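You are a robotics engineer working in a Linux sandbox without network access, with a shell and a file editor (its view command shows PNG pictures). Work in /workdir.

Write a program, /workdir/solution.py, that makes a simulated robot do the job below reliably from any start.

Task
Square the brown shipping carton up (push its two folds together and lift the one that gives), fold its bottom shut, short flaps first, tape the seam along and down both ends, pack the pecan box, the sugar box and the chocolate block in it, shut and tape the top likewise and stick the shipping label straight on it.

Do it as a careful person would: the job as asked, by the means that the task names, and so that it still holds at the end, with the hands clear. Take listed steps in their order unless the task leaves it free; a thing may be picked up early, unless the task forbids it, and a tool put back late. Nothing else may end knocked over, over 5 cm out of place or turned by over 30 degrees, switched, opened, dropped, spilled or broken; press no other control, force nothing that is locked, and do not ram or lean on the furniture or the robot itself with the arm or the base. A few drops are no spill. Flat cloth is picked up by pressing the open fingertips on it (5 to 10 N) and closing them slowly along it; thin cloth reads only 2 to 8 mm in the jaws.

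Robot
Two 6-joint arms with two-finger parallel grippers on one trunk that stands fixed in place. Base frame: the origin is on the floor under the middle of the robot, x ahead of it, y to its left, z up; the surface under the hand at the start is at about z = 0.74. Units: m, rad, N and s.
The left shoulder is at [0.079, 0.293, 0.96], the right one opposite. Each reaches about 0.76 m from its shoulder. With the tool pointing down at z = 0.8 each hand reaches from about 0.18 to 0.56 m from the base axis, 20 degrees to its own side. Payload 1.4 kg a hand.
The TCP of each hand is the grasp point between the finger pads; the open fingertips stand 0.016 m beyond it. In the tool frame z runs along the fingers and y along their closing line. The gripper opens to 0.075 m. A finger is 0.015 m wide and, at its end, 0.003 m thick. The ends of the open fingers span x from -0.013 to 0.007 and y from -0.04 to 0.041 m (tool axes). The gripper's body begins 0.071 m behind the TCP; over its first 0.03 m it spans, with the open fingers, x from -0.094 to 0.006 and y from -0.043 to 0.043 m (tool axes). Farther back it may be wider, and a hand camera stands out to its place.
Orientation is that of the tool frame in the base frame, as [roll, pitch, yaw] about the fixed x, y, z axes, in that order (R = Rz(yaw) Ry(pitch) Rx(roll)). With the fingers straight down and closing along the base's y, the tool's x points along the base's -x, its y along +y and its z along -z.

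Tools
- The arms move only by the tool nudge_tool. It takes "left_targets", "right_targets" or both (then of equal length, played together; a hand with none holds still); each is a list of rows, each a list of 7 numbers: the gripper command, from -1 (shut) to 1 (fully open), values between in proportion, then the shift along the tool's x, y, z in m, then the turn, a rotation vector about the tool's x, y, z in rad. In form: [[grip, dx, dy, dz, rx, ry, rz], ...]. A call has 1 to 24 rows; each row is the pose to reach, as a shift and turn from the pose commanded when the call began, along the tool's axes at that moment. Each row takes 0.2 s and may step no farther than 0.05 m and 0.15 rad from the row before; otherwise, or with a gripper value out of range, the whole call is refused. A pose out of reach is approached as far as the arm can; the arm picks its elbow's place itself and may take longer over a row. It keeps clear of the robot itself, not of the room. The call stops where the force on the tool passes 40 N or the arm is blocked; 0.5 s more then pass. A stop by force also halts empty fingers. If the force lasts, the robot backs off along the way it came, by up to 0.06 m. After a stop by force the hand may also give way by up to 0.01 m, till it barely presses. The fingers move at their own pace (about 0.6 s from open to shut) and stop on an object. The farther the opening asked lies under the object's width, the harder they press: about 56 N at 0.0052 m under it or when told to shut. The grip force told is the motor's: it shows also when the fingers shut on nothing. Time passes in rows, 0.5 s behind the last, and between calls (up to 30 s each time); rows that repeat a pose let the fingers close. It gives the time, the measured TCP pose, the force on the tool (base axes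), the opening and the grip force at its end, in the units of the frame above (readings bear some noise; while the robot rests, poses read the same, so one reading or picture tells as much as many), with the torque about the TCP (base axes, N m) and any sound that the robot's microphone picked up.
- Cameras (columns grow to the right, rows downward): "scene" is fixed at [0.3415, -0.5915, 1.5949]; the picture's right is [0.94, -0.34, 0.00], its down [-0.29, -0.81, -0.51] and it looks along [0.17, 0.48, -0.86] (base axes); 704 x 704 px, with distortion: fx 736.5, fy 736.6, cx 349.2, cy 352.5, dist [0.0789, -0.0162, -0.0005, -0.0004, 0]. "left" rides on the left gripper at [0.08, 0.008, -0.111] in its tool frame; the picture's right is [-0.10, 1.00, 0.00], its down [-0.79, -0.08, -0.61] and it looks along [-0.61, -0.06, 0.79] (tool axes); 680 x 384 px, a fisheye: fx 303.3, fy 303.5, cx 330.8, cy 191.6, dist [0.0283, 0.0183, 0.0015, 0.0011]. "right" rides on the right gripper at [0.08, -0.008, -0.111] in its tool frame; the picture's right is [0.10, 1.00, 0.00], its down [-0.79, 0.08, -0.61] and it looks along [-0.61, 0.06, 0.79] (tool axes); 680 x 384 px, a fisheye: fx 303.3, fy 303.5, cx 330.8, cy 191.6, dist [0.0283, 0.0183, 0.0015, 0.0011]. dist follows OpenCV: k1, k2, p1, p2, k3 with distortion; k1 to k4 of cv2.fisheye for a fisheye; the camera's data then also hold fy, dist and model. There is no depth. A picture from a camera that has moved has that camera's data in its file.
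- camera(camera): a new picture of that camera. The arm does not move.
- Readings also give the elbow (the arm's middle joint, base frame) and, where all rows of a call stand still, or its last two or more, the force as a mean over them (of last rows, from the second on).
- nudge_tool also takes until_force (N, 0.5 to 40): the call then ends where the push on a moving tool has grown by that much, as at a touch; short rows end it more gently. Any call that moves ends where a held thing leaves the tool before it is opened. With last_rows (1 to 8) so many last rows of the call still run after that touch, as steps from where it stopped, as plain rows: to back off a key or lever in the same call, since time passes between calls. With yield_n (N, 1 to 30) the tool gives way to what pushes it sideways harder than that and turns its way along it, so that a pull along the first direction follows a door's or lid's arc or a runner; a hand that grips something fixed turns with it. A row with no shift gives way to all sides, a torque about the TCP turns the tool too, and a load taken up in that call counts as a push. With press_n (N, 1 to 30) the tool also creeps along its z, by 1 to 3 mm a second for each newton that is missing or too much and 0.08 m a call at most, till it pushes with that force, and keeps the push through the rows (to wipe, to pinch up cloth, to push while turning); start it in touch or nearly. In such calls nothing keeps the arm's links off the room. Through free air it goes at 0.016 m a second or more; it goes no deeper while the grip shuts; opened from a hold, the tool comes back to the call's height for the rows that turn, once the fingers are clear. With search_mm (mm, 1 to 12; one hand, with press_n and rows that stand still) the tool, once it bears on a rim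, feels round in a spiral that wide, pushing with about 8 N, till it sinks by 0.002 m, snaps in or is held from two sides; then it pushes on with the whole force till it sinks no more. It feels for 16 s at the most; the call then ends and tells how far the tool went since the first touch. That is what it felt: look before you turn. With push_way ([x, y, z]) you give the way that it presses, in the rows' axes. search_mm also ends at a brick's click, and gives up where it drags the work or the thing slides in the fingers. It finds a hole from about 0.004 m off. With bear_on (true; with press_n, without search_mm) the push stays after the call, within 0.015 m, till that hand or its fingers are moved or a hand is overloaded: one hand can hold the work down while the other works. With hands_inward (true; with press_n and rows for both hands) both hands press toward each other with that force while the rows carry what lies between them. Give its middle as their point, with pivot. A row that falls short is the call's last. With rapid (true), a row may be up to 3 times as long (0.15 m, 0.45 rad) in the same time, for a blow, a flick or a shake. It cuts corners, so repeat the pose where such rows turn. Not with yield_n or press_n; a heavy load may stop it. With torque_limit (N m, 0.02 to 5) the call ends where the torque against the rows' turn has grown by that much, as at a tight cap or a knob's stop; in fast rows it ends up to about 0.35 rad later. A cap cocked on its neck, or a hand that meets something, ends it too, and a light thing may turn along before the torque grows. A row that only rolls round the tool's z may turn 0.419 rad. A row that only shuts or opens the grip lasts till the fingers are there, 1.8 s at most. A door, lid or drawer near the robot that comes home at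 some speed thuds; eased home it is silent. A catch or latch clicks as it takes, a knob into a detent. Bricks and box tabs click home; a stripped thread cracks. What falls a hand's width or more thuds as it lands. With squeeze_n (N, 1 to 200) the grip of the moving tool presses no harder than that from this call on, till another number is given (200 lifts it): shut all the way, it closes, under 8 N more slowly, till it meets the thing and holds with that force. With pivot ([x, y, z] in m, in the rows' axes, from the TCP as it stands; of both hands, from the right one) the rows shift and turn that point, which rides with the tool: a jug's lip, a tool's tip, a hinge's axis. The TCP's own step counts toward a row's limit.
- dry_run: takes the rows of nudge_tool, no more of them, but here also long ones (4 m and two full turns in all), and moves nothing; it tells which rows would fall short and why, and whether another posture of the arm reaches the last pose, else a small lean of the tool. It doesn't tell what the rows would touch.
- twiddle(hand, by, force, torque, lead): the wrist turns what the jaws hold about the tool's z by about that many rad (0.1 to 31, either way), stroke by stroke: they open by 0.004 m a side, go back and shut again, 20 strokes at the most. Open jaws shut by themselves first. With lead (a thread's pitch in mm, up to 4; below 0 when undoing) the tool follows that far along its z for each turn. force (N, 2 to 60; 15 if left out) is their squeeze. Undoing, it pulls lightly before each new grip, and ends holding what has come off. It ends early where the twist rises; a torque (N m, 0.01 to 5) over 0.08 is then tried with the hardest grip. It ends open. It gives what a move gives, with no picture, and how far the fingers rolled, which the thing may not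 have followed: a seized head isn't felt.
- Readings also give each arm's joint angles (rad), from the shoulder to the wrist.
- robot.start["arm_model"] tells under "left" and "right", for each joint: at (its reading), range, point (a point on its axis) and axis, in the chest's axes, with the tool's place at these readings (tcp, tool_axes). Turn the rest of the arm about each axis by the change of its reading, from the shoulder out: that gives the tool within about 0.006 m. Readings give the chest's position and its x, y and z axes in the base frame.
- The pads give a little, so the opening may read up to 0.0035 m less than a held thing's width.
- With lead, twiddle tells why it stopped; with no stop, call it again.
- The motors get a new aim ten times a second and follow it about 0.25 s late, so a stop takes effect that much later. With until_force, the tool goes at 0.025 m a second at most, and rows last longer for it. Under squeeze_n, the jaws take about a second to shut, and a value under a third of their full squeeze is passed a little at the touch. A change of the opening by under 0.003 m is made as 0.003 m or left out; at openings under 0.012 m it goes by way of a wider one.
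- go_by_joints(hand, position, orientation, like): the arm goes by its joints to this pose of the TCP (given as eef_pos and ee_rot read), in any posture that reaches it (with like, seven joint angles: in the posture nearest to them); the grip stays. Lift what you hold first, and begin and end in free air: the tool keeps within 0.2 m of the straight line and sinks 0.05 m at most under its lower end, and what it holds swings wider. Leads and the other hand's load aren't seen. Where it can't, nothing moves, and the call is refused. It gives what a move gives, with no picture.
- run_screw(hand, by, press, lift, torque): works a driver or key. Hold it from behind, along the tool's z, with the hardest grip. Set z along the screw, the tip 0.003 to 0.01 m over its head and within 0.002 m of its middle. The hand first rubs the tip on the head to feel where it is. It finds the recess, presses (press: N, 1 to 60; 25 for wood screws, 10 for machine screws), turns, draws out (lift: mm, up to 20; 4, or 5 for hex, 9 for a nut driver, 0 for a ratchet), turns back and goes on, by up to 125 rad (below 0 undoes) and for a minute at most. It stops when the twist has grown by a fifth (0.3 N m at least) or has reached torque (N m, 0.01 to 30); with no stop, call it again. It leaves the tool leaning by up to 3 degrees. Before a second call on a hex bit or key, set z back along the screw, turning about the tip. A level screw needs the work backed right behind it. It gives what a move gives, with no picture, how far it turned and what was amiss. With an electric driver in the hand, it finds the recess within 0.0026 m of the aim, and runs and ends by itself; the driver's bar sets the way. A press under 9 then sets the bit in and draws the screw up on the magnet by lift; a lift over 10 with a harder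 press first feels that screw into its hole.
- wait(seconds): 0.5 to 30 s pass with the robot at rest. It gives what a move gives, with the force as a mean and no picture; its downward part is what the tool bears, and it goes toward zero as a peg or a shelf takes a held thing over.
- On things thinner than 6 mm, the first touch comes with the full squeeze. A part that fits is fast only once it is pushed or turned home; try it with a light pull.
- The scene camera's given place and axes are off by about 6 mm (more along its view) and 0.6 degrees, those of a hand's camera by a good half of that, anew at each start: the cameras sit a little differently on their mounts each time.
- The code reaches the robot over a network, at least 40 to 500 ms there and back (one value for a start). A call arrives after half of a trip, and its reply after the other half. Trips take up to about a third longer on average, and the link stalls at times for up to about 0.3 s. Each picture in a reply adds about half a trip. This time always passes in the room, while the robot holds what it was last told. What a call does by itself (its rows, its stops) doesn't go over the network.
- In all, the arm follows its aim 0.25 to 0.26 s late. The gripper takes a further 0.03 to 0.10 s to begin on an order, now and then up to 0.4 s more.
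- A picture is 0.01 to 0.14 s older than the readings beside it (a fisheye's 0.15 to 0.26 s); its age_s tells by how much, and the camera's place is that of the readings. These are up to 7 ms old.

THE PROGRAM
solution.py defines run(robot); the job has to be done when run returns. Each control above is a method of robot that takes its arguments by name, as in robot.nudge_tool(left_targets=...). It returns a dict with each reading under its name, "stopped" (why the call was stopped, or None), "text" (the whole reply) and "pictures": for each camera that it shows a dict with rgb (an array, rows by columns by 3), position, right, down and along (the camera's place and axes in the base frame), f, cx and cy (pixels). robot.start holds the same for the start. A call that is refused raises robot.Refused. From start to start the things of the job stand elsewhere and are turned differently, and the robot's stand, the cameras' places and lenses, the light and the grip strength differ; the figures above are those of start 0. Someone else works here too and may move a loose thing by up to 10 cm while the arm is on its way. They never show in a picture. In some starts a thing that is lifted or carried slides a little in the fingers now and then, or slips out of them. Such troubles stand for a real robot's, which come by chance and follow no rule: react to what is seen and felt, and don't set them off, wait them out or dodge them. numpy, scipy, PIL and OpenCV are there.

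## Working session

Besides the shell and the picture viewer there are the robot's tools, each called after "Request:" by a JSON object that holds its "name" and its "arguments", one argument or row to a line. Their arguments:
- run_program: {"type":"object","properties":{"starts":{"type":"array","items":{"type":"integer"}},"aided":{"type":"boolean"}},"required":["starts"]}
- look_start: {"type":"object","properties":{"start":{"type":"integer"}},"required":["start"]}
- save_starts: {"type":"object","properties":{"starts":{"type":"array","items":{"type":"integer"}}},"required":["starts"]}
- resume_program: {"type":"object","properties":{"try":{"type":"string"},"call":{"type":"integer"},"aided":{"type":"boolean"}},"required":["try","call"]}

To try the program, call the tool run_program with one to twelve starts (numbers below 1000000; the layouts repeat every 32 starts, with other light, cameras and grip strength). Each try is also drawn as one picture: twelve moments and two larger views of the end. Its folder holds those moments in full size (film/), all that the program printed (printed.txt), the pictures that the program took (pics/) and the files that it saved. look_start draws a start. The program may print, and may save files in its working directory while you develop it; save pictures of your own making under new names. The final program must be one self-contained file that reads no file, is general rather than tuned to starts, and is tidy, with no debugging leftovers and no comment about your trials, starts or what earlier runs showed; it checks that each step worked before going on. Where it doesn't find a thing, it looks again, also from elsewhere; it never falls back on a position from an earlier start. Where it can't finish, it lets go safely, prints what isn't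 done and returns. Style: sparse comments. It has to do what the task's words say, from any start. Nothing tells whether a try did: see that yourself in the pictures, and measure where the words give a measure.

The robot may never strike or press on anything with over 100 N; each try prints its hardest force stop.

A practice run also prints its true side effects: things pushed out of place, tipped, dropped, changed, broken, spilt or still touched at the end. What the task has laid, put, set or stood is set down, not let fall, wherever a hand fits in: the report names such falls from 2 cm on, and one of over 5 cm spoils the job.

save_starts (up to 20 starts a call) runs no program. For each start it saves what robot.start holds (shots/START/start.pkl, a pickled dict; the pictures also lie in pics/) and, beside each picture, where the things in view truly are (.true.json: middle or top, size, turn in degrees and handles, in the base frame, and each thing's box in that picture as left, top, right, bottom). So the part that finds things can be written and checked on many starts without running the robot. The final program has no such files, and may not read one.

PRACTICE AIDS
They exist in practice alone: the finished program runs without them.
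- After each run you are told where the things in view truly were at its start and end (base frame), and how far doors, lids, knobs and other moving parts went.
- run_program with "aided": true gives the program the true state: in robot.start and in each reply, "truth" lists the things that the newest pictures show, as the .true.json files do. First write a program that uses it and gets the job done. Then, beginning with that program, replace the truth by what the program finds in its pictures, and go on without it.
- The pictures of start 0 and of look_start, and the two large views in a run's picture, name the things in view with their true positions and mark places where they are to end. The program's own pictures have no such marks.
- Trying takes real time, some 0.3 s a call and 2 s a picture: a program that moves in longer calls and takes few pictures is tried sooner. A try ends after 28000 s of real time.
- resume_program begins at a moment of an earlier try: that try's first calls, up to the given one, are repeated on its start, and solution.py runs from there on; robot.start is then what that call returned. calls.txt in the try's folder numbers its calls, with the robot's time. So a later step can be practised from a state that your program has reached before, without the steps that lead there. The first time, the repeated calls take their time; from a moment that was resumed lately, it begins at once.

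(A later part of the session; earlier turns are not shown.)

```bash
cd /workdir; cat src/d_body.py
```

```text
# ---------------------------------------------------------------- moving

EMPTY = np.zeros((0, 4))
FRICTION = vec(0.3, 0.5, 0.5, 0.06, 0.04, 0.04)
JOINT_REACH = vec(0.45, 0.45, 0.35, 0.25, 0.2, 0.1)


class Slipped(Trouble):
    """What a hand held has left it."""


def margin(h, poses):
    return min(ik(h, *pose)[1] for pose in poses)


def choose(options, cost, worth, enough):
    """The option of the most worth less cost; its worth is the least of the figures that worth(option) gives, and enough at most."""
    best, most = None, -np.inf
    for price, option in sorted(((cost(option), option) for option in options), key=lambda pair: pair[0]):
        if enough - price <= most:
            break
        value = enough
        for figure in worth(option):
            value = min(value, figure)
            if value - price <= most:
                break
        else:
            best, most = option, value - price
    choose.most = most  # DEV
    return best


def find_way(q0, q1, room, want):
    """Joint angles by which to pass from q0 to q1 so that room(q) stays over want, or over what the ends have."""
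    ends = [(q, room(q) - 0.003) for q in (q0, q1)]

    def span(a, b):
        return norm((a - b) * JOINT_REACH)

    def free(a, b):
        n = int(span(a, b) / 0.015) + 1
        between = (a + (b - a) * i / n for i in sorted(range(1, n + 1), key=lambda i: -(i & -i)))
        return all(room(q) > min(want, *(gap + 0.15 * span(q, end) for end, gap in ends)) for q in between)

    if free(q0, q1):
        return [q1]
    rng, trees = np.random.default_rng(0), [[[q0]], [[q1]]]
    for turn in range(1500):
        this, that = trees[turn % 2], trees[1 - turn % 2]
        aim = np.clip(q0 + (q1 - q0) * rng.random() + rng.normal(size=6) * 0.45, LOW + 0.15, HIGH - 0.15)
        branch = min(this, key=lambda way: span(way[-1], aim))
        q = branch[-1] + (aim - branch[-1]) * min(1, rng.choice([0.04, 0.15]) / span(branch[-1], aim))
        if q[2] < 0.45 or not free(branch[-1], q):
            continue
        this.append(branch + [q])
        rest = min(that, key=lambda way: span(way[-1], q))
        if free(q, rest[-1]):
            way, short, i = (this[-1] + rest[::-1])[::1 - 2 * (turn % 2)], [], 0
            while i < len(way) - 1:
                i = next(j for j in range(len(way) - 1, i, -1) if j == i + 1 or free(way[i], way[j]))
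                short.append(way[i])
            return short
    return None


class Body:
    """Moves the arms in true poses, round what is known to be in the way."""

    def __init__(self, robot):
        self.robot, self.rig, self.reply, self.heard = robot, Rig(), robot.start, ''
        self.sent = {h: self.read(h) for h in SIDE}
        self.opening = {h: self.width(h) for h in SIDE}
        self.load = dict.fromkeys(SIDE, EMPTY)
        self.world = {'table': [box([0.77, 0, TABLE - 0.05], [1.2, 2, 0.1])]}

    def read(self, h):
        return vec(*self.reply[h + '_eef_pos']), Rotation.from_euler('xyz', self.reply[h + '_ee_rot']).as_matrix()

    def pose(self, h):
        return fk(h, self.rig.joints(h, self.read(h)))

    def aim(self, h):
        return fk(h, self.rig.joints(h, self.sent[h]))

    def tip(self, h, at=TIP):
        p, R = self.pose(h)
        return p + R @ at

    def width(self, h):
        return self.reply[h + '_width']

    def push(self, h, point, *known):
        """The force that the arm exerts at this point, from how far its joints trail their aim."""
        q = ik(h, *self.read(h))[0]
        spare = (ik(h, *self.sent[h])[0] - q) * STIFFNESS - sum(torques(h, q, *load) for load in known)
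        return np.linalg.lstsq(np.column_stack([torques(h, q, point, e) / FRICTION for e in np.eye(3)]), spare / FRICTION, rcond=None)[0]

    def wait(self, seconds):
        self.reply = self.robot.wait(seconds=seconds)

    def rows(self, ways, step, turn):
        """The poses of both hands in steps, as the robot has to read them."""
        rows, at = {h: [] for h in ways}, {h: self.aim(h) for h in ways}
        for i in range(max(map(len, ways.values()))):
            to = {h: way[min(i, len(way) - 1)] for h, way in ways.items()}
            spin = {h: logr(to[h][1] @ at[h][1].T) for h in ways}
            n = int(max(max(norm(to[h][0] - at[h][0]) / step, norm(spin[h]) / turn) for h in ways) - 1e-6) + 1
            for h, (p, R) in at.items():
                poses = [(p + (to[h][0] - p) * t, rotv(spin[h] * t) @ R) for t in np.arange(1, n + 1) / n]
                if margin(h, poses) < -0.12:
                    raise Trouble(f'the {h} hand cannot reach {to[h][0].round(2)}')
                rows[h] += [self.rig.reading(h, pose) for pose in poses]
            at = to
        return rows

    def move(self, ways, step=0.015, turn=0.1, opening=None, at_once=False, **options):
        """Takes each hand through its list of poses; the jaws go to their new opening along the way.

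        A hard push has to pass within one call (at_once): an arm that ends a call far behind its aim counts as blocked.
        """
        rows, before = self.rows(ways, step, turn), dict(self.opening)
        total = max(map(len, rows.values()))
        if at_once and total > 24 and step < 0.04:
            return self.move(ways, 1.1 * step, min(0.14, 1.1 * turn), opening, at_once, **options)
        for part in np.array_split(np.arange(total), -(-total // 24)):
            targets = {}
            for h in ways:
                (p, R), widths = self.sent[h], np.linspace(before[h], (opening or before).get(h, before[h]), total + 1)[1:]
                targets[h + '_targets'] = [vec(np.clip(widths[i] / 0.0375 - 1, -1, 1), *R.T @ (rows[h][i][0] - p),
                                               *logr(R.T @ rows[h][i][1])).tolist() for i in part]
                self.opening[h] = widths[part[-1]]
            self.reply = self.robot.nudge_tool(**targets, **options)
            self.heard += str(self.reply.get('heard') or '')
            self.sent.update({h: rows[h][part[-1]] for h in ways})
            why = self.reply['stopped'] or next((text for key, text in self.reply.items() if 'out of reach' in key), None)
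            if why:
                idle = {h: [self.aim(h)] for h in SIDE if h not in ways and self.reply['stopped']}
                self.sent = {h: self.read(h) if h in ways or h in idle else self.sent[h] for h in SIDE}
                if any(norm(self.aim(h)[0] - way[0][0]) > 0.01 for h, way in idle.items()):
                    self.move({**{h: [self.aim(h)] for h in ways}, **idle})
                if 'left the tool' in str(why):
                    self.load = dict.fromkeys(SIDE, EMPTY)
                    raise Slipped(why)
                raise Trouble(why)

    def go(self, h, *poses, opening=None, **options):
        self.move({h: poses}, opening=None if opening is None else {h: opening}, **options)

    def jaws(self, h, opening, **options):
        self.go(h, self.aim(h), opening=opening, **options)

    def settle(self, h, pose):
        """Goes to a pose through free air, and makes up for most of what the joints' friction leaves."""
        self.go(h, pose)
        for _ in range(2):
            short = pose[0] - self.pose(h)[0]
            if norm(short) > 0.002:
                self.go(h, (self.aim(h)[0] + 0.7 * np.clip(short, -0.008, 0.008), pose[1]))

    def shape(self, h, width=None):
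        return np.vstack([hand_balls(self.width(h) if width is None else width), self.load[h]])

    def boxes(self, *but):
        return [b for name, boxes in self.world.items() if name not in but for b in boxes]

    def room(self, h, but=(), width=None, alone=False):
        """A function of the joint angles: how far this arm stays from everything else."""
        hand, boxes, o = self.shape(h, width), self.boxes(*but), OTHER[h]
        other = arm_balls(o, ik(o, *self.pose(o))[0], self.shape(o))

        def gap(q):
            B = arm_balls(h, q, hand)
            trunk = (distance(TRUNK, B[:len(hand), :3]) - B[:len(hand), 3]).min()
            return min((distance(boxes, B[:, :3]) - B[:, 3]).min(), 1 if alone else apart(B, other), trunk, 5 * trunk)
        return gap

    def ease(self, h, poses, but=(), width=None):
        """One figure, in m, for how well poses keep off things and off the joints' limits."""
        solved = [ik(h, *pose) for pose in poses]
        least = 0.1 * (min(m for _, m in solved) - 0.03)
        if least < 0:
            return least - 0.05
        room = self.room(h, but, width, alone=True)
        return min(least, *(room(q) for q, _ in solved))

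    def travel(self, h, pose, opening=None):
        """Takes a hand to a pose by a free way."""
        if opening is not None and abs(opening - self.opening[h]) > 0.003:
            self.jaws(h, opening)
        q0, (q1, spare), room = ik(h, *self.aim(h))[0], ik(h, *pose), self.room(h)
        if norm((q1 - q0) * JOINT_REACH) < 0.002:
            return
        way = spare > 0 and (find_way(q0, q1, room, 0.03) or find_way(q0, q1, room, 0.01))
        if not way:
            raise Trouble(f'the {h} hand has no free way to {pose[0].round(2)}')
        poses = [self.aim(h)]
        for a, b in zip([q0] + way, way):
            fine = [fk(h, q) for q in np.linspace(a, b, int(np.abs(b - a).max() / 0.01) + 2)]
            for this, (p, R) in zip(fine, fine[1:]):
                if norm(p - poses[-1][0]) > 0.04 or norm(logr(R @ poses[-1][1].T)) > 0.135:
                    poses.append(this)
            poses.append(fine[-1])
        self.go(h, *poses[1:], step=0.045, turn=0.14)
        self.arrive(h, 0.07 if len(self.load[h]) else 0.016)

    def arrive(self, h, within):
        """Lets the arm come to rest; if it stays off its aim, that is given to it anew."""
        def off():
            return norm(self.read(h)[0] - self.sent[h][0])

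        if off() > within / 2:
            self.log_off(h, off())  # DEV
            self.wait(0.5)
        if off() > within:
            self.log_off(h, off(), True)  # DEV
            with suppress(self.robot.Refused):
                self.reply = self.robot.go_by_joints(hand=h, position=self.sent[h][0].tolist(), like=list(self.reply[h + '_joint angles']),
                                                     orientation=Rotation.from_matrix(self.sent[h][1]).as_euler('xyz').tolist())
            self.log_off(h, off(), True)  # DEV
            if self.reply['stopped']:
                self.sent = {h: self.read(h) for h in SIDE}
            if self.reply['stopped'] or off() > within + 0.025:
                raise Trouble(f'the {h} hand does not get to its place')

    def withdraw(self, h, by=0.05, opening=None, aside=np.zeros(3)):
        """Lets off the push and backs the hand away along its fingers."""
        if opening is not None:
            self.go(h, self.pose(h))
            self.jaws(h, opening)
        p, R = self.pose(h)
        ends = (back((p + share * aside, R), share * by) for share in (1, 0.75, 0.5))
        self.go(h, next((end for end in ends if margin(h, [end]) > 0), (p, R)), step=0.02)

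    def let_go(self):
        """Lets off all push at once, opens the jaws if they hold something, and backs both hands away."""
        with suppress(Trouble):
            self.move({h: [self.pose(h)] for h in SIDE})
        for h in SIDE:
            with suppress(Trouble):
                self.load[h] = EMPTY
                self.withdraw(h, 0.06, max(self.opening[h], self.width(h) + 0.015) if self.width(h) > 0.001 else 0)
```

```bash
cd /workdir; cat src/g_tape.py
```

```text
# ---------------------------------------------------------------- taping

END, RIM = LENGTH / 2 + CARD + 0.012, 0.0135
POISED, WALL, TOP, ACROSS = (-END - 0.025, 0.02, 85), (1, 0, 1), (1, 1, 0), (1, 0, 0)
TURNING_SPOT = vec(0.47, -0.3, GUN_HEIGHT + 0.03)
GUN_FACE = {'red': disc(ROLL + 0.0245 * Z, 0.037, 0.002, 12), 'warm': disc(ROLL, 0.054, 0.048, 12)}


def gun_grip(flipped, lean, along):
    """The tool's pose on the handle, in the gun's frame."""
    return vec(along, -0.017, 0.001), frame(vec(sin(lean), 0, -cos(lean)), X if flipped else -X)


TURNING_GRIP, TAPING_GRIP = gun_grip(False, 20, -0.072), gun_grip(True, 10, -0.056)
GRIPS = TURNING_GRIP, TAPING_GRIP, gun_grip(True, -10, -0.06), gun_grip(True, -26, -0.068)


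def any_grips():
    """Grips on a gun however it lies, across its roll or its handle, each with the width that is held."""
    for angle, s in itertools.product((-115, -100, -85, -70, -55, 70, 90, 110, 130), (1, -1)):
        d = Rz(angle) @ X
        yield (ROLL + 0.042 * d - 0.002 * Z, frame(-d, s * cross(Z, d))), 0.052
    for side, flipped, lean in itertools.product((0, 90, 180, 270), (True, False), (-40, -25, -10, 10, 30)):
        yield (vec(-0.06, -0.017, 0), Rx(side) @ gun_grip(flipped, lean, 0)[1]), 0.03 if side % 180 else 0.022


def holding(grip, g, G, force=np.zeros(3), weight=GUN_WEIGHT):
    """The command that holds the gun at (g, G) while its roller pushes with this force."""
    return loaded('right', g + G @ grip[0], G @ grip[1], (g + G @ ROLLER, force), (g + G @ GUN_MIDDLE, weight * Z))


def over_table(grip, place, up=0.0, weight=0.0):
    return holding(grip, vec(*place[:2], GUN_HEIGHT + up), Rz(place[2]), weight=weight)


def lying(grip, lie, up=0.0, weight=0.0):
    g, G = gun_at(lie)
    return holding(grip, g + up * Z, G, weight=weight)


def about_roll(a, b, t):
    """A place of the gun between two others, on a way that keeps its roll on a line."""
    ra, rb, yaw = vec(*a[:2], 0) + Rz(a[2]) @ ROLL, vec(*b[:2], 0) + Rz(b[2]) @ ROLL, a[2] + wrap(b[2] - a[2]) * t
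    return ra + (rb - ra) * t - Rz(yaw) @ ROLL + yaw * Z


def steady(k, force, off=0.0):
    """The left fingers on their flap, beside the tape's way."""
    return shove(k, 'left', 90, force, off=off, r=0.025, u=0.02, tilt=40)


def gun_axes(k, tilt):
    return frame(-k.v, -k.u * cos(tilt) - Z * sin(tilt))


def carried(grip, B):
    return np.column_stack([(B[:, :3] - grip[0]) @ grip[1], B[:, 3]])


GUN_BALLS = np.vstack([balls([-0.145, -0.017, 0], [-0.03, -0.017, 0], 7, 0.02), balls([0.08, -0.02, 0], ROLLER, 3, 0.028),
                       [[*(ROLL + Rz(a) @ X * 0.03), 0.029] for a in range(0, 360, 45)]])


class Stroke:
    """Steers the gun's roller in the carton's frame, and learns on the way how the arm falls short."""

    def __init__(self, body, k, grip, steepest=85):
        self.body, self.k, self.grip, self.steepest = body, k, grip, steepest
        self.shift, self.spin, self.twist = np.zeros(3), np.zeros(3), 0

    def axes(self, tilt):
        return Rz(self.twist) @ gun_axes(self.k, min(tilt, self.steepest))

    def pose(self, u, z, tilt, along=0.0, up=0.0):
        G = rotv(self.spin) @ self.axes(tilt)
        return holding(self.grip, self.k.at(*(vec(0, u, z) + self.shift)) - G @ ROLLER, G, along * self.k.u + up * Z)

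    def to(self, u, z, tilt, along=0.0, up=0.0, free=(1, 1, 1)):
        """Goes there, pushing along the seam and upward; free tells in which directions nothing bears on the roller."""
        self.body.go('right', self.pose(u, z, tilt, along, up), step=0.012, turn=0.06)
        p, R = self.body.pose('right')
        G = R @ self.grip[1].T
        at = self.k.R.T @ (p + G @ (ROLLER - self.grip[0]) - self.k.at(0, 0, 0))
        self.shift = np.clip(self.shift + 0.5 * (vec(0, u, z) - at) * free, -0.015, 0.015)
        self.spin = np.clip(self.spin + 0.5 * logr(self.axes(tilt) @ G.T), -0.05, 0.05)
        self.body.log_stroke(self, (u, z, tilt, along, up), at, p - G @ self.grip[0], G)  # DEV
        return at


def between_arms(k):
    """How far the gun and its arm stay from the left arm at the near end."""
    right = ik('right', *Stroke(None, k, TAPING_GRIP).pose(END, -0.048, 40))[0]
    return apart(arm_balls('right', right, np.vstack([hand_balls(0.022), carried(TAPING_GRIP, GUN_BALLS)])),
                 arm_balls('left', ik('left', *steady(k, 20))[0], hand_balls(0)))


class Taper(Folder):
    """Works the tape gun."""

    def gun_rest(self, now):
        """Where the gun can be laid down and taken up in the taping grip."""
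        P, work = lattice(KINDS['tape gun'].solid, 0.02), [box([0.44, -0.01, TABLE], [0.32, 0.32, 0.2])]
        roll = vec(*self.home[:2], 0) + Rz(self.home[2]) @ ROLL

        def cost(place):
            intrusion = min(0, distance(work, P @ Rz(place[2]).T + vec(*place[:2], 0)).min())
            return 0.03 * norm((place + Rz(place[2]) @ ROLL - roll)[:2]) + 0.0001 * abs(place[2] - 75) - 0.1 * intrusion

        def worth(place):
            yield from (self.gap(P, about_roll(now, place, t), 'tape gun') + 0.012 for t in (1, 0.75, 0.5, 0.25))
            yield from (self.can_grip(grip, place) for grip in (TAPING_GRIP, TURNING_GRIP))

        return choose([p - Rz(p[2]) @ ROLL for p in near(roll, 0.12, 0.03, (60, 75, 90))], cost, worth, 0.022)

    def close_in(self, h, name, grasp, opening, width, squeeze_n):
        """Looks once more from just over a thing, and grips it at grasp(place); False if it was not there."""
        self.travel(h, back(grasp(self.places[name]), 0.06), opening)
        if not self.still_there(name, h):
            return False
        pose = grasp(self.places[name])
        self.settle(h, back(pose, 0.05))
        self.go(h, (pose[0] + self.aim(h)[0] - back(pose, 0.05)[0], pose[1]))
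        self.jaws(h, 0, squeeze_n=squeeze_n)
        self.peek('gripped %s %.4f' % (name, self.width(h)), h)  # DEV
        if abs(self.width(h) + 0.001 - width) < 0.005:
            return True
        self.withdraw(h, 0.06, opening)
        return False

    def drag(self, h, name, top, force, turns, room):
        """Slides a thing under a fingertip, in one of the directions, to where room(place) is good."""
        place, P = self.places[name], lattice(self.kinds[name].solid, 0.02)

        def worth(shift):
            yield from (self.gap(P, place + t * shift, name) + 0.012 - 0.008 * t for t in (1, 0.6, 0.3))
            yield room(place + shift)

        shift = choose([Rz(place[2] + turn) @ X * far for turn in turns for far in (0.03, 0.05, 0.07, 0.1, 0.14)], lambda shift: 0.02 * norm(shift), worth, 0.012)
        start = vec(*place[:2], TABLE) + Rz(place[2]) @ top

        def way(yaw, pitch, roll):
            R, pull, end = Rz(yaw) @ Ry(-pitch) @ DOWN @ Rz(roll), force * (0.43 * unit(shift) - Z), start + shift
            steps = (start + 0.04 * Z, 0), (start, 0), (start, -force * Z), (start, pull), (end, pull), (end, 0), (end + 0.04 * Z, 0)
            return [touch(h, point, R, load * np.ones(3), PAD) for point, load in steps]

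        turned = [(yaw, pitch, 0) for yaw in range(-120, 121, 30) for pitch in (10, 20, 30, 45)]
        stretched = [(heading(start - 0.3 * SIDE[h] * Y), pitch, roll) for pitch in (55, 65, 75) for roll in (-60, 60)]
        poses = way(*choose(turned + stretched, lambda o: 0.0002 * o[1], lambda o: [self.ease(h, way(*o), (name, 'table'), 0)], 0.025))
        self.say('drag', name, shift, choose.most, self.ease(h, poses, (name, 'table'), 0))  # DEV
        self.travel(h, poses[0], 0)
        if self.still_there(name, h):
            self.go(h, *poses[1:], step=0.01, at_once=True)
            self.note(name, place + shift)

    def grip_gun(self, grip):
        return self.close_in('right', 'tape gun', partial(over_table, grip), 0.056, 0.022, 200)

    def can_grip(self, grip, place):
        pose = over_table(grip, place)
        return self.ease('right', [pose, back(pose, 0.06), over_table(grip, place, 0.06)], ('table', 'tape gun'), 0.05)

    def let_gun_go(self, grip, place):
        self.go('right', over_table(grip, place, 0.004, GUN_WEIGHT), over_table(grip, place, -0.002), step=0.01)
        self.load['right'] = EMPTY
        self.note('tape gun', place)
        self.withdraw('right', 0.07, 0.056)

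    def shift_gun(self, goal):
        """Takes the gun toward another place, just clear of the table, or else draws it to where it can be gripped."""
        now, P = self.places['tape gun'], lattice(KINDS['tape gun'].solid, 0.02)

        def way(grip):
            places = [about_roll(self.places['tape gun'], goal, t) for t in between(0, 1, 9)]
            return places[:1] + list(itertools.takewhile(lambda p: self.can_grip(grip, p) > -0.003, places[1:]))

        def handy(place):
            return max(-0.1 * norm((place + Rz(place[2]) @ ROLL - TURNING_SPOT)[:2]), *(self.can_grip(grip, place) for grip in GRIPS))

        grip = max(GRIPS, key=lambda grip: min(self.can_grip(grip, now), 0.01) + 0.001 * len(way(grip)))
        self.say('shift', now, goal, GRIPS.index(grip) if 0 else [g is grip for g in GRIPS], self.can_grip(grip, now), len(way(grip)))  # DEV
        if self.can_grip(grip, now) < -0.003 or len(way(grip)) < 2:
            self.drag('right', 'tape gun', ROLL + 0.055 * Z, 13, range(0, 360, 30), handy)
        elif self.grip_gun(grip):
            places = way(grip)
            up = 0.008 if min(self.gap(P, p, 'tape gun') for p in places) > -0.003 else 0.055
            self.go('right', *(over_table(grip, p, up, GUN_WEIGHT) for p in places))
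            self.let_gun_go(grip, places[-1])

    def right_gun(self):
        """Takes a gun that has tumbled to a clear spot, and rolls it there until it falls onto its plate, or at least onto its edge."""
        name, things = 'tape gun', self.boxes('table', 'tape gun')
        now = np.r_[self.places[name], self.gun_lie[3:]]

        def can_take(grip, width, lie):
            pose, own = lying(grip, lie), stood(self.kinds[name].solid, lie)
            B = [arm_balls('right', ik('right', *p)[0], hand_balls(0.075)) for p in (pose, back(pose, 0.06))]
            return min(self.ease('right', [pose, back(pose, 0.06)], ('table', name), width + 0.02),
                       0.006 + min((distance(own, b[:, :3]) - b[:, 3]).min() for b in B))

        def way(now, goal):
            goal = now + wrap(goal - now)
            there = np.r_[goal[:3], now[3:]]
            return [*between(now, there, 5), *between(there, goal, 4)[1:]]

        def cost(option):
            goal = option[2]
            return 0.0001 * abs(goal[4]) + 0.015 * (abs(goal[4]) > 60) + 0.004 * (goal[4] > 60) + 0.03 * norm((goal[:3] - TURNING_SPOT)[:2])

        def worth(option):
            grip, width, goal = option
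            lies, fallen = way(now, goal), vec(*goal[:2], 0) + 0.04 * np.sign(goal[4]) * Rz(goal[2]) @ -Y + goal[2] * Z
            yield 0.1 * margin('right', [lying(grip, goal), back(lying(grip, goal), 0.06)])
            yield self.ease('right', [lying(grip, goal), back(lying(grip, goal), 0.06)], (name,), width + 0.02) + 0.003
            for lie, spare in zip([np.r_[fallen, 0, 0], *lies[:0:-1]], (0, 0, 0, 0, 0, 0.005, 0.01, 0.02)):
                g, G = gun_at(lie)
                yield distance(things, g + GUN_HULL @ G.T).min() + spare
            yield self.ease('right', [lying(grip, lie, 0.012) for lie in lies[1:]], ('table', name), width) + 0.005
            yield can_take(grip, width, now) + 0.005

        goals = [np.r_[place, -0.2 * abs(tilt) * (tilt < 0), tilt] for tilt in (-30, -45, 30, 45, -85, -98, 85, 98)
                 for place in near(vec(0.5, -0.34, now[2]), 0.1, 0.05, (0, -25, 25, -50, 50, -80, 80))]
        options = [(grip, width, goal) for grip, width in any_grips() if can_take(grip, width, now) > -0.002 for goal in goals]
        best = choose(options, cost, worth, 0.012)
        self.say('right', now, len(options) // len(goals), best and (best[1], best[2], np.array(list(worth(best))).min()))  # DEV
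        if not best or min(worth(best)) < -0.003:
            top = gun_at(now)[0][2] - TABLE + np.interp(abs(now[4]), (0, 70, 110, 180), (0.026, 0.058, 0.058, 0.028))
            return self.drag('right', name, top * Z, 13, range(0, 360, 30), lambda place: -0.1 * norm((place - TURNING_SPOT)[:2]))
        grip, width, goal = best
        if self.close_in('right', name, lambda place: lying(grip, np.r_[place, now[3:]]), min(0.075, width + 0.034), width, 200):
            self.go('right', *(lying(grip, lie, 0.012, GUN_WEIGHT) for lie in way(np.r_[self.places[name], now[3:]], goal)), lying(grip, goal, 0, 2))
            self.note(name, goal[:3])
            self.withdraw('right', 0.07, width + 0.02)

    def find_gun(self):
        """Gives the gun's place, once it lies on its plate."""
        for _ in range(8):
            place = self.spot_gun()
            if self.gun_lie is None:
                return place
            try:
                self.right_gun()
            except Trouble as trouble:
                print(trouble)
                self.failed('gun', trouble)  # DEV
                self.withdraw('right', 0.06, 0.075)
        raise Trouble('the tape gun cannot be laid flat')

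    def gun_way(self, grip, k, end):
        """Poses from the gun's resting place to the carton's far end; it is turned upright low over the table, and well within reach."""
        first, room, arm = over_table(grip, self.rest, 0.03, GUN_WEIGHT), self.room('right'), (GUN_MIDDLE - grip[0]) @ grip[1]
        (q0, c0), (q1, c1) = ((ik('right', p, R)[0], p + R @ arm) for p, R in (first, end))
        stops, way, low = np.array([c0, TURNING_SPOT, TURNING_SPOT, c1 - 0.13 * k.v, c1]), [first], 0
        for t in between(0.1, 0.9, 9):
            R, c = fk('right', q0 + t * (q1 - q0))[1], vec(*(np.interp(t, (0, 0.25, 0.55, 0.9, 1), x) for x in stops.T))
            for z in max(c[2], low) + between(0, 0.1, 11):
                pose = vec(*c[:2], z) - R @ arm, R
                q, spare = ik('right', *pose)
                if spare > 0.05 and room(q) > 0.02:
                    way, low = way + [pose], min(z, c1[2])
                    break
            else:
                return way
        return way

    def take_gun(self, k, pose):
        """Picks the gun up, brings it to pose(grip) at the carton, and gives the grip in which it is found to sit."""
        for attempt in range(10):
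            place, grip = self.find_gun(), TAPING_GRIP
            try:
                if self.can_grip(grip, place) < 0.007 + 0.001 * attempt * (attempt % 2):
                    self.shift_gun(self.gun_rest(place))
                elif self.grip_gun(grip):
                    self.rest = self.places['tape gun']
                    del self.world['tape gun']
                    self.load['right'] = carried(grip, GUN_BALLS)
                    self.way = self.gun_way(grip, k, pose(grip))
                    self.say('way', len(self.way), *(p for p, _ in self.way[::3]))  # DEV
                    self.go('right', *self.way, step=0.04, turn=0.14)
                    self.travel('right', pose(grip))
                    grip = self.gun_in_hand(grip)
                    if norm(logr(grip[1] @ TAPING_GRIP[1].T)) < rad(12):
                        return grip
                    self.lay_gun(grip)
            except Trouble as trouble:
                print(trouble)
                self.failed('gun', trouble)  # DEV
                self.lay_gun(grip)
        raise Trouble('the tape gun cannot be picked up')

    def gun_in_hand(self, grip):
        p, R = self.pose('right')

        def slid(v):
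            return grip[0] + v[:3], Ry(v[3]) @ grip[1]

        def shape(v):
            G = R @ slid(v)[1].T
            return {colour: placed(boxes, p - G @ slid(v)[0], G) for colour, boxes in GUN_FACE.items()}

        values, share, _ = fit([self.shoot('right')], shape, np.zeros(4), vec(0.008, 0.002, 0.003, 4), reach=(60, 40, 20, 10, 5, 3), step=0.004)
        self.say('in hand', values, share, _)  # DEV
        return slid(values) if share > 0.5 else grip

    def sight_roller(self, k, grip):
        """The carton as it stands to the roller, by the camera of the hand that holds the flaps."""
        (p, R), view = self.pose('right'), self.shoot('left')
        roller = p + R @ grip[1].T @ (ROLLER - grip[0])

        def moved(v):
            return k._replace(c=k.c + v[:3], R=k.R @ rotv(v[3:]))

        values, share, _ = fit([view], lambda v: {'warm': moved(v).plates()}, np.zeros(6), np.repeat([0.008, 0.03], 3), reach=(30, 20, 12, 6, 3), step=0.008)
        aside, found, _ = fit([view], lambda v: {'orange': [box(roller + v[0] * k.v, [0.048, 0.024, 0.024], k.R)]}, [0], [0.015], reach=(30, 15, 6, 3), step=0.005)
        off = moved(values).R.T @ (roller + aside[0] * k.v - moved(values).c) - k.R.T @ (roller - k.c)
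        self.say('sighted', off, aside, share, found)  # DEV
        return k._replace(c=k.c - k.R @ np.clip(off * (0.8, 0, 0.6), -0.02, 0.02)) if share > 0.55 and found > 0.35 else k

    def lay_gun(self, grip):
        """Lays the gun back, if the hand still has it."""
        with suppress(Slipped):
            if len(self.load['right']):
                way = self.way[:6]
                self.travel('right', way.pop())
                self.go('right', *way[:0:-1], over_table(grip, self.rest, 0.03, GUN_WEIGHT), step=0.04, turn=0.14)
                return self.let_gun_go(grip, self.rest)
        self.withdraw('right', 0.04, 0.06)

    def start_strip(self, stroke):
        """Presses the tape onto the far end and rolls it up to the edge; it rips off the roll once it has taken."""
        for force in (6, 9, 12):
            for off in (0.02, 0.015):
                stroke.to(-END - off, -0.046, 85)
            self.heard = ''
            for z, along, up in ((-0.046, 2, 0.3), (-0.046, force, 0.3), (-0.03, force, 0.7)):
                stroke.to(-END, z, 85, along, up, WALL)
                if along > 2 and up < 0.5: self.peek_gun(stroke.k)  # DEV
            if 'rip' in self.heard:
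                for z, along in ((-0.012, force), (-0.005, 1)):
                    stroke.to(-END, z, 85, along, 0.7, WALL)
                return force
            stroke.to(-END - 0.02, -0.03, 85)
        stroke.to(*POISED)
        raise Trouble('the tape does not take')

    def run_strip(self, stroke, force):
        """Rolls the tape along the seam, while the left hand makes way and holds its flap."""
        k = stroke.k
        stroke.to(-END, RIM + 0.009, 85, 0.3, 0.7, ACROSS)
        if stroke.to(-0.103, RIM + 0.006, 85, 0.7, 0.5)[1] < -0.11:
            stroke.to(-0.1, RIM + 0.012, 85, 0.7, 0.5)
        for u, down in ((-0.103, 2), (-0.103, force), (-0.09, force)):
            stroke.to(u, RIM, 85, 0.6, -down, TOP)
        self.go('left', span(k, 0, 0.04, 0, 0.015))
        self.go('left', span(k, 0.05, 0.06, 0, 0.03), opening=0)
        self.go('left', steady(k, 0, 0.02), steady(k, 15))
        felt = [stroke.to(u, RIM, np.interp(u, [-0.095, 0.1], [80, 42]), 0.7, -force, TOP)[2] for u in between(-0.07, 0.1, 6)]
        self.peek_gun(k)  # DEV
        stroke.to(0.11, RIM, 40, 0.7, -1, TOP)
        stroke.k = k._replace(c=k.c + np.clip(felt[-1] - RIM, -0.012, 0.008) * Z)
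        stroke.to(END + 0.01, RIM, 40, 0.7, -0.3, ACROSS)
        self.go('left', steady(k, 20))

    def end_strip(self, stroke):
        """Rolls the tape down the near end. It takes only where the roller lies flat on the wall, which turns a little under the push."""
        stroke.to(END + 0.008, -0.011, 40, 0.5, -0.7)
        for stroke.twist, force in ((3, 5), (8, 6.5), (-2, 6.5)):
            for z, along in ((-0.011, 2), (-0.012, force)):
                stroke.to(END, z, 40, -along, -0.6, WALL)
            for z in (-0.03, -0.048):
                self.heard = ''
                stroke.to(END, z, 40, -force, -0.6, WALL)
                self.peek_gun(stroke.k)  # DEV
            if self.heard:
                return

    def cut_strip(self, stroke):
        self.heard = ''
        for tilt in range(45, 76, 5):
            stroke.to(END - 0.004, -0.048, tilt, -4, -0.5, WALL)
            if 'snap' in self.heard:
                break
        for u, z in ((END + 0.02, -0.048), (END + 0.04, -0.04), (END + 0.04, 0.05)):
            stroke.to(u, z, tilt)

    def tape(self):
        """Runs a strip up the far end, along the seam and down the near end, and cuts it."""
        k = self.carton
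        steepest = next((tilt for tilt in (85, 81, 77) if margin('right', [Stroke(self, k, TAPING_GRIP, tilt).pose(*POISED)]) > 0.06), 73)
        grip = self.take_gun(k, lambda grip: Stroke(self, k, grip, steepest).pose(*POISED))
        try:
            self.approach(('left', span(k, 0, 0.03, 0, 0.065), 0.075))
            self.go('left', span(k, 0, 0.03, 0, 0.03), span(k, 0, 0.03, 15), step=0.008)
            self.peek('spanned')  # DEV
            stroke = Stroke(self, k, grip, steepest)
            stroke.to(*POISED)
            stroke.k = self.sight_roller(k._replace(upper=SHUT), grip)
            self.run_strip(stroke, self.start_strip(stroke))
            self.end_strip(stroke)
            self.cut_strip(stroke)
            self.expect(k._replace(upper=SHUT))
        finally:
            self.lay_gun(grip)
        self.go('left', steady(k, 0, 0.05))

    def taped(self):
        """Whether the last pictures show tape all along the seam and down the near end."""
        k, seen = self.carton, []
        spots = [(u, CARD / 2) for u in between(-0.1, 0.1, 9)] + [(LENGTH / 2 + CARD, z) for z in (-0.012, -0.025)]
        P = np.array([k.at(v, u, z) for v in (-0.06, 0.06, -0.005, 0.005) for u, z in spots])
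        for view in self.views:
            uv = view.project(P)
            shown = view.inside(uv) & ~view.hidden(P) & (struck(view.p, P, [box(k.c, [WIDTH, LENGTH, HEIGHT - CARD], k.R)]) > 1)
            card, seam = np.where(shown, view.sample('tint', uv), np.nan).reshape(2, -1)
            if np.isfinite(card).any():
                seen.append(seam - np.nanmedian(card))
        tint = np.fmax.reduce(seen, initial=np.nan)
        self.say('taped', (np.nan_to_num(tint, nan=9.99) * 100).round().astype(int))  # DEV
        return (tint < 0.03).sum() < 2 and (tint > 0.03).sum() > 3

    def seam_spot(self):
        """Where the carton is to stand for taping."""
        def worth(place):
            k = self.carton.put(place)
            stroke = Stroke(self, k, TAPING_GRIP)
            poses = [stroke.pose(*step) for step in (POISED, (-END - 0.02, -0.046, 85), (END, -0.05, 40), (END + 0.04, -0.04, 55))]
            far_side = lattice([box([0, -0.2, k.at(0, 0, 0.055)[2]], [0.06, 0.12, 0.11])], 0.03)
            yield self.gap(np.vstack([RING, far_side]), place, 'carton')
            yield self.ease('right', poses, ('carton', 'table', 'tape gun'), 0.022) + 0.005
            yield self.ease('left', [astride(k), span(k, 0, 0.03, 15), steady(k, 15)], ('carton', 'table'), ASTRIDE) + 0.005
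            yield between_arms(self.carton.put(place - 5 * Z)) - 0.005

        place = choose(near(SEAM_PLACE, 0.06, 0.01, (0, -4, 4, -8, 8, 16)), lambda p: norm((p - SEAM_PLACE) * (1.5, 1, 0.002)) / 8, worth, 0.015)
        self.say('seam spot', place, np.array(list(worth(place))))  # DEV
        return place

    def seal(self):
        if min(self.carton.upper[2:]) < 40:
            self.swivel(self.seam_spot())
            self.checkpoint('swivelled')  # DEV
            self.fold_long()
        self.checkpoint('held')  # DEV
        k = self.carton._replace(upper=AJAR)
        with self.handling(k._replace(upper=SHUT), k, flaps=(1, 1, 10, 10)):
            self.tape()
        taped = self.taped()
        self.expect(self.carton._replace(upper=SHUT if taped else AJAR))
        if 'tape gun' not in self.world:
            with suppress(Trouble):
                self.bring_gun(self.rest, 0.05, 40)
        if not taped:
            raise Trouble('the tape does not cover the seam')

    def bring_gun(self, goal, off=0.02, turned=12):
        for _ in range(7):
            place = self.find_gun()
            if norm(place[:2] - goal[:2]) < off and abs(wrap(place[2] - goal[2])) < turned:
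                return
            try:
                self.shift_gun(goal)
            except Trouble as trouble:
                print(trouble)
                self.failed('gun', trouble)  # DEV
                self.withdraw('right', 0.06, 0.06)
        raise Trouble('the tape gun is not back in its place')
```

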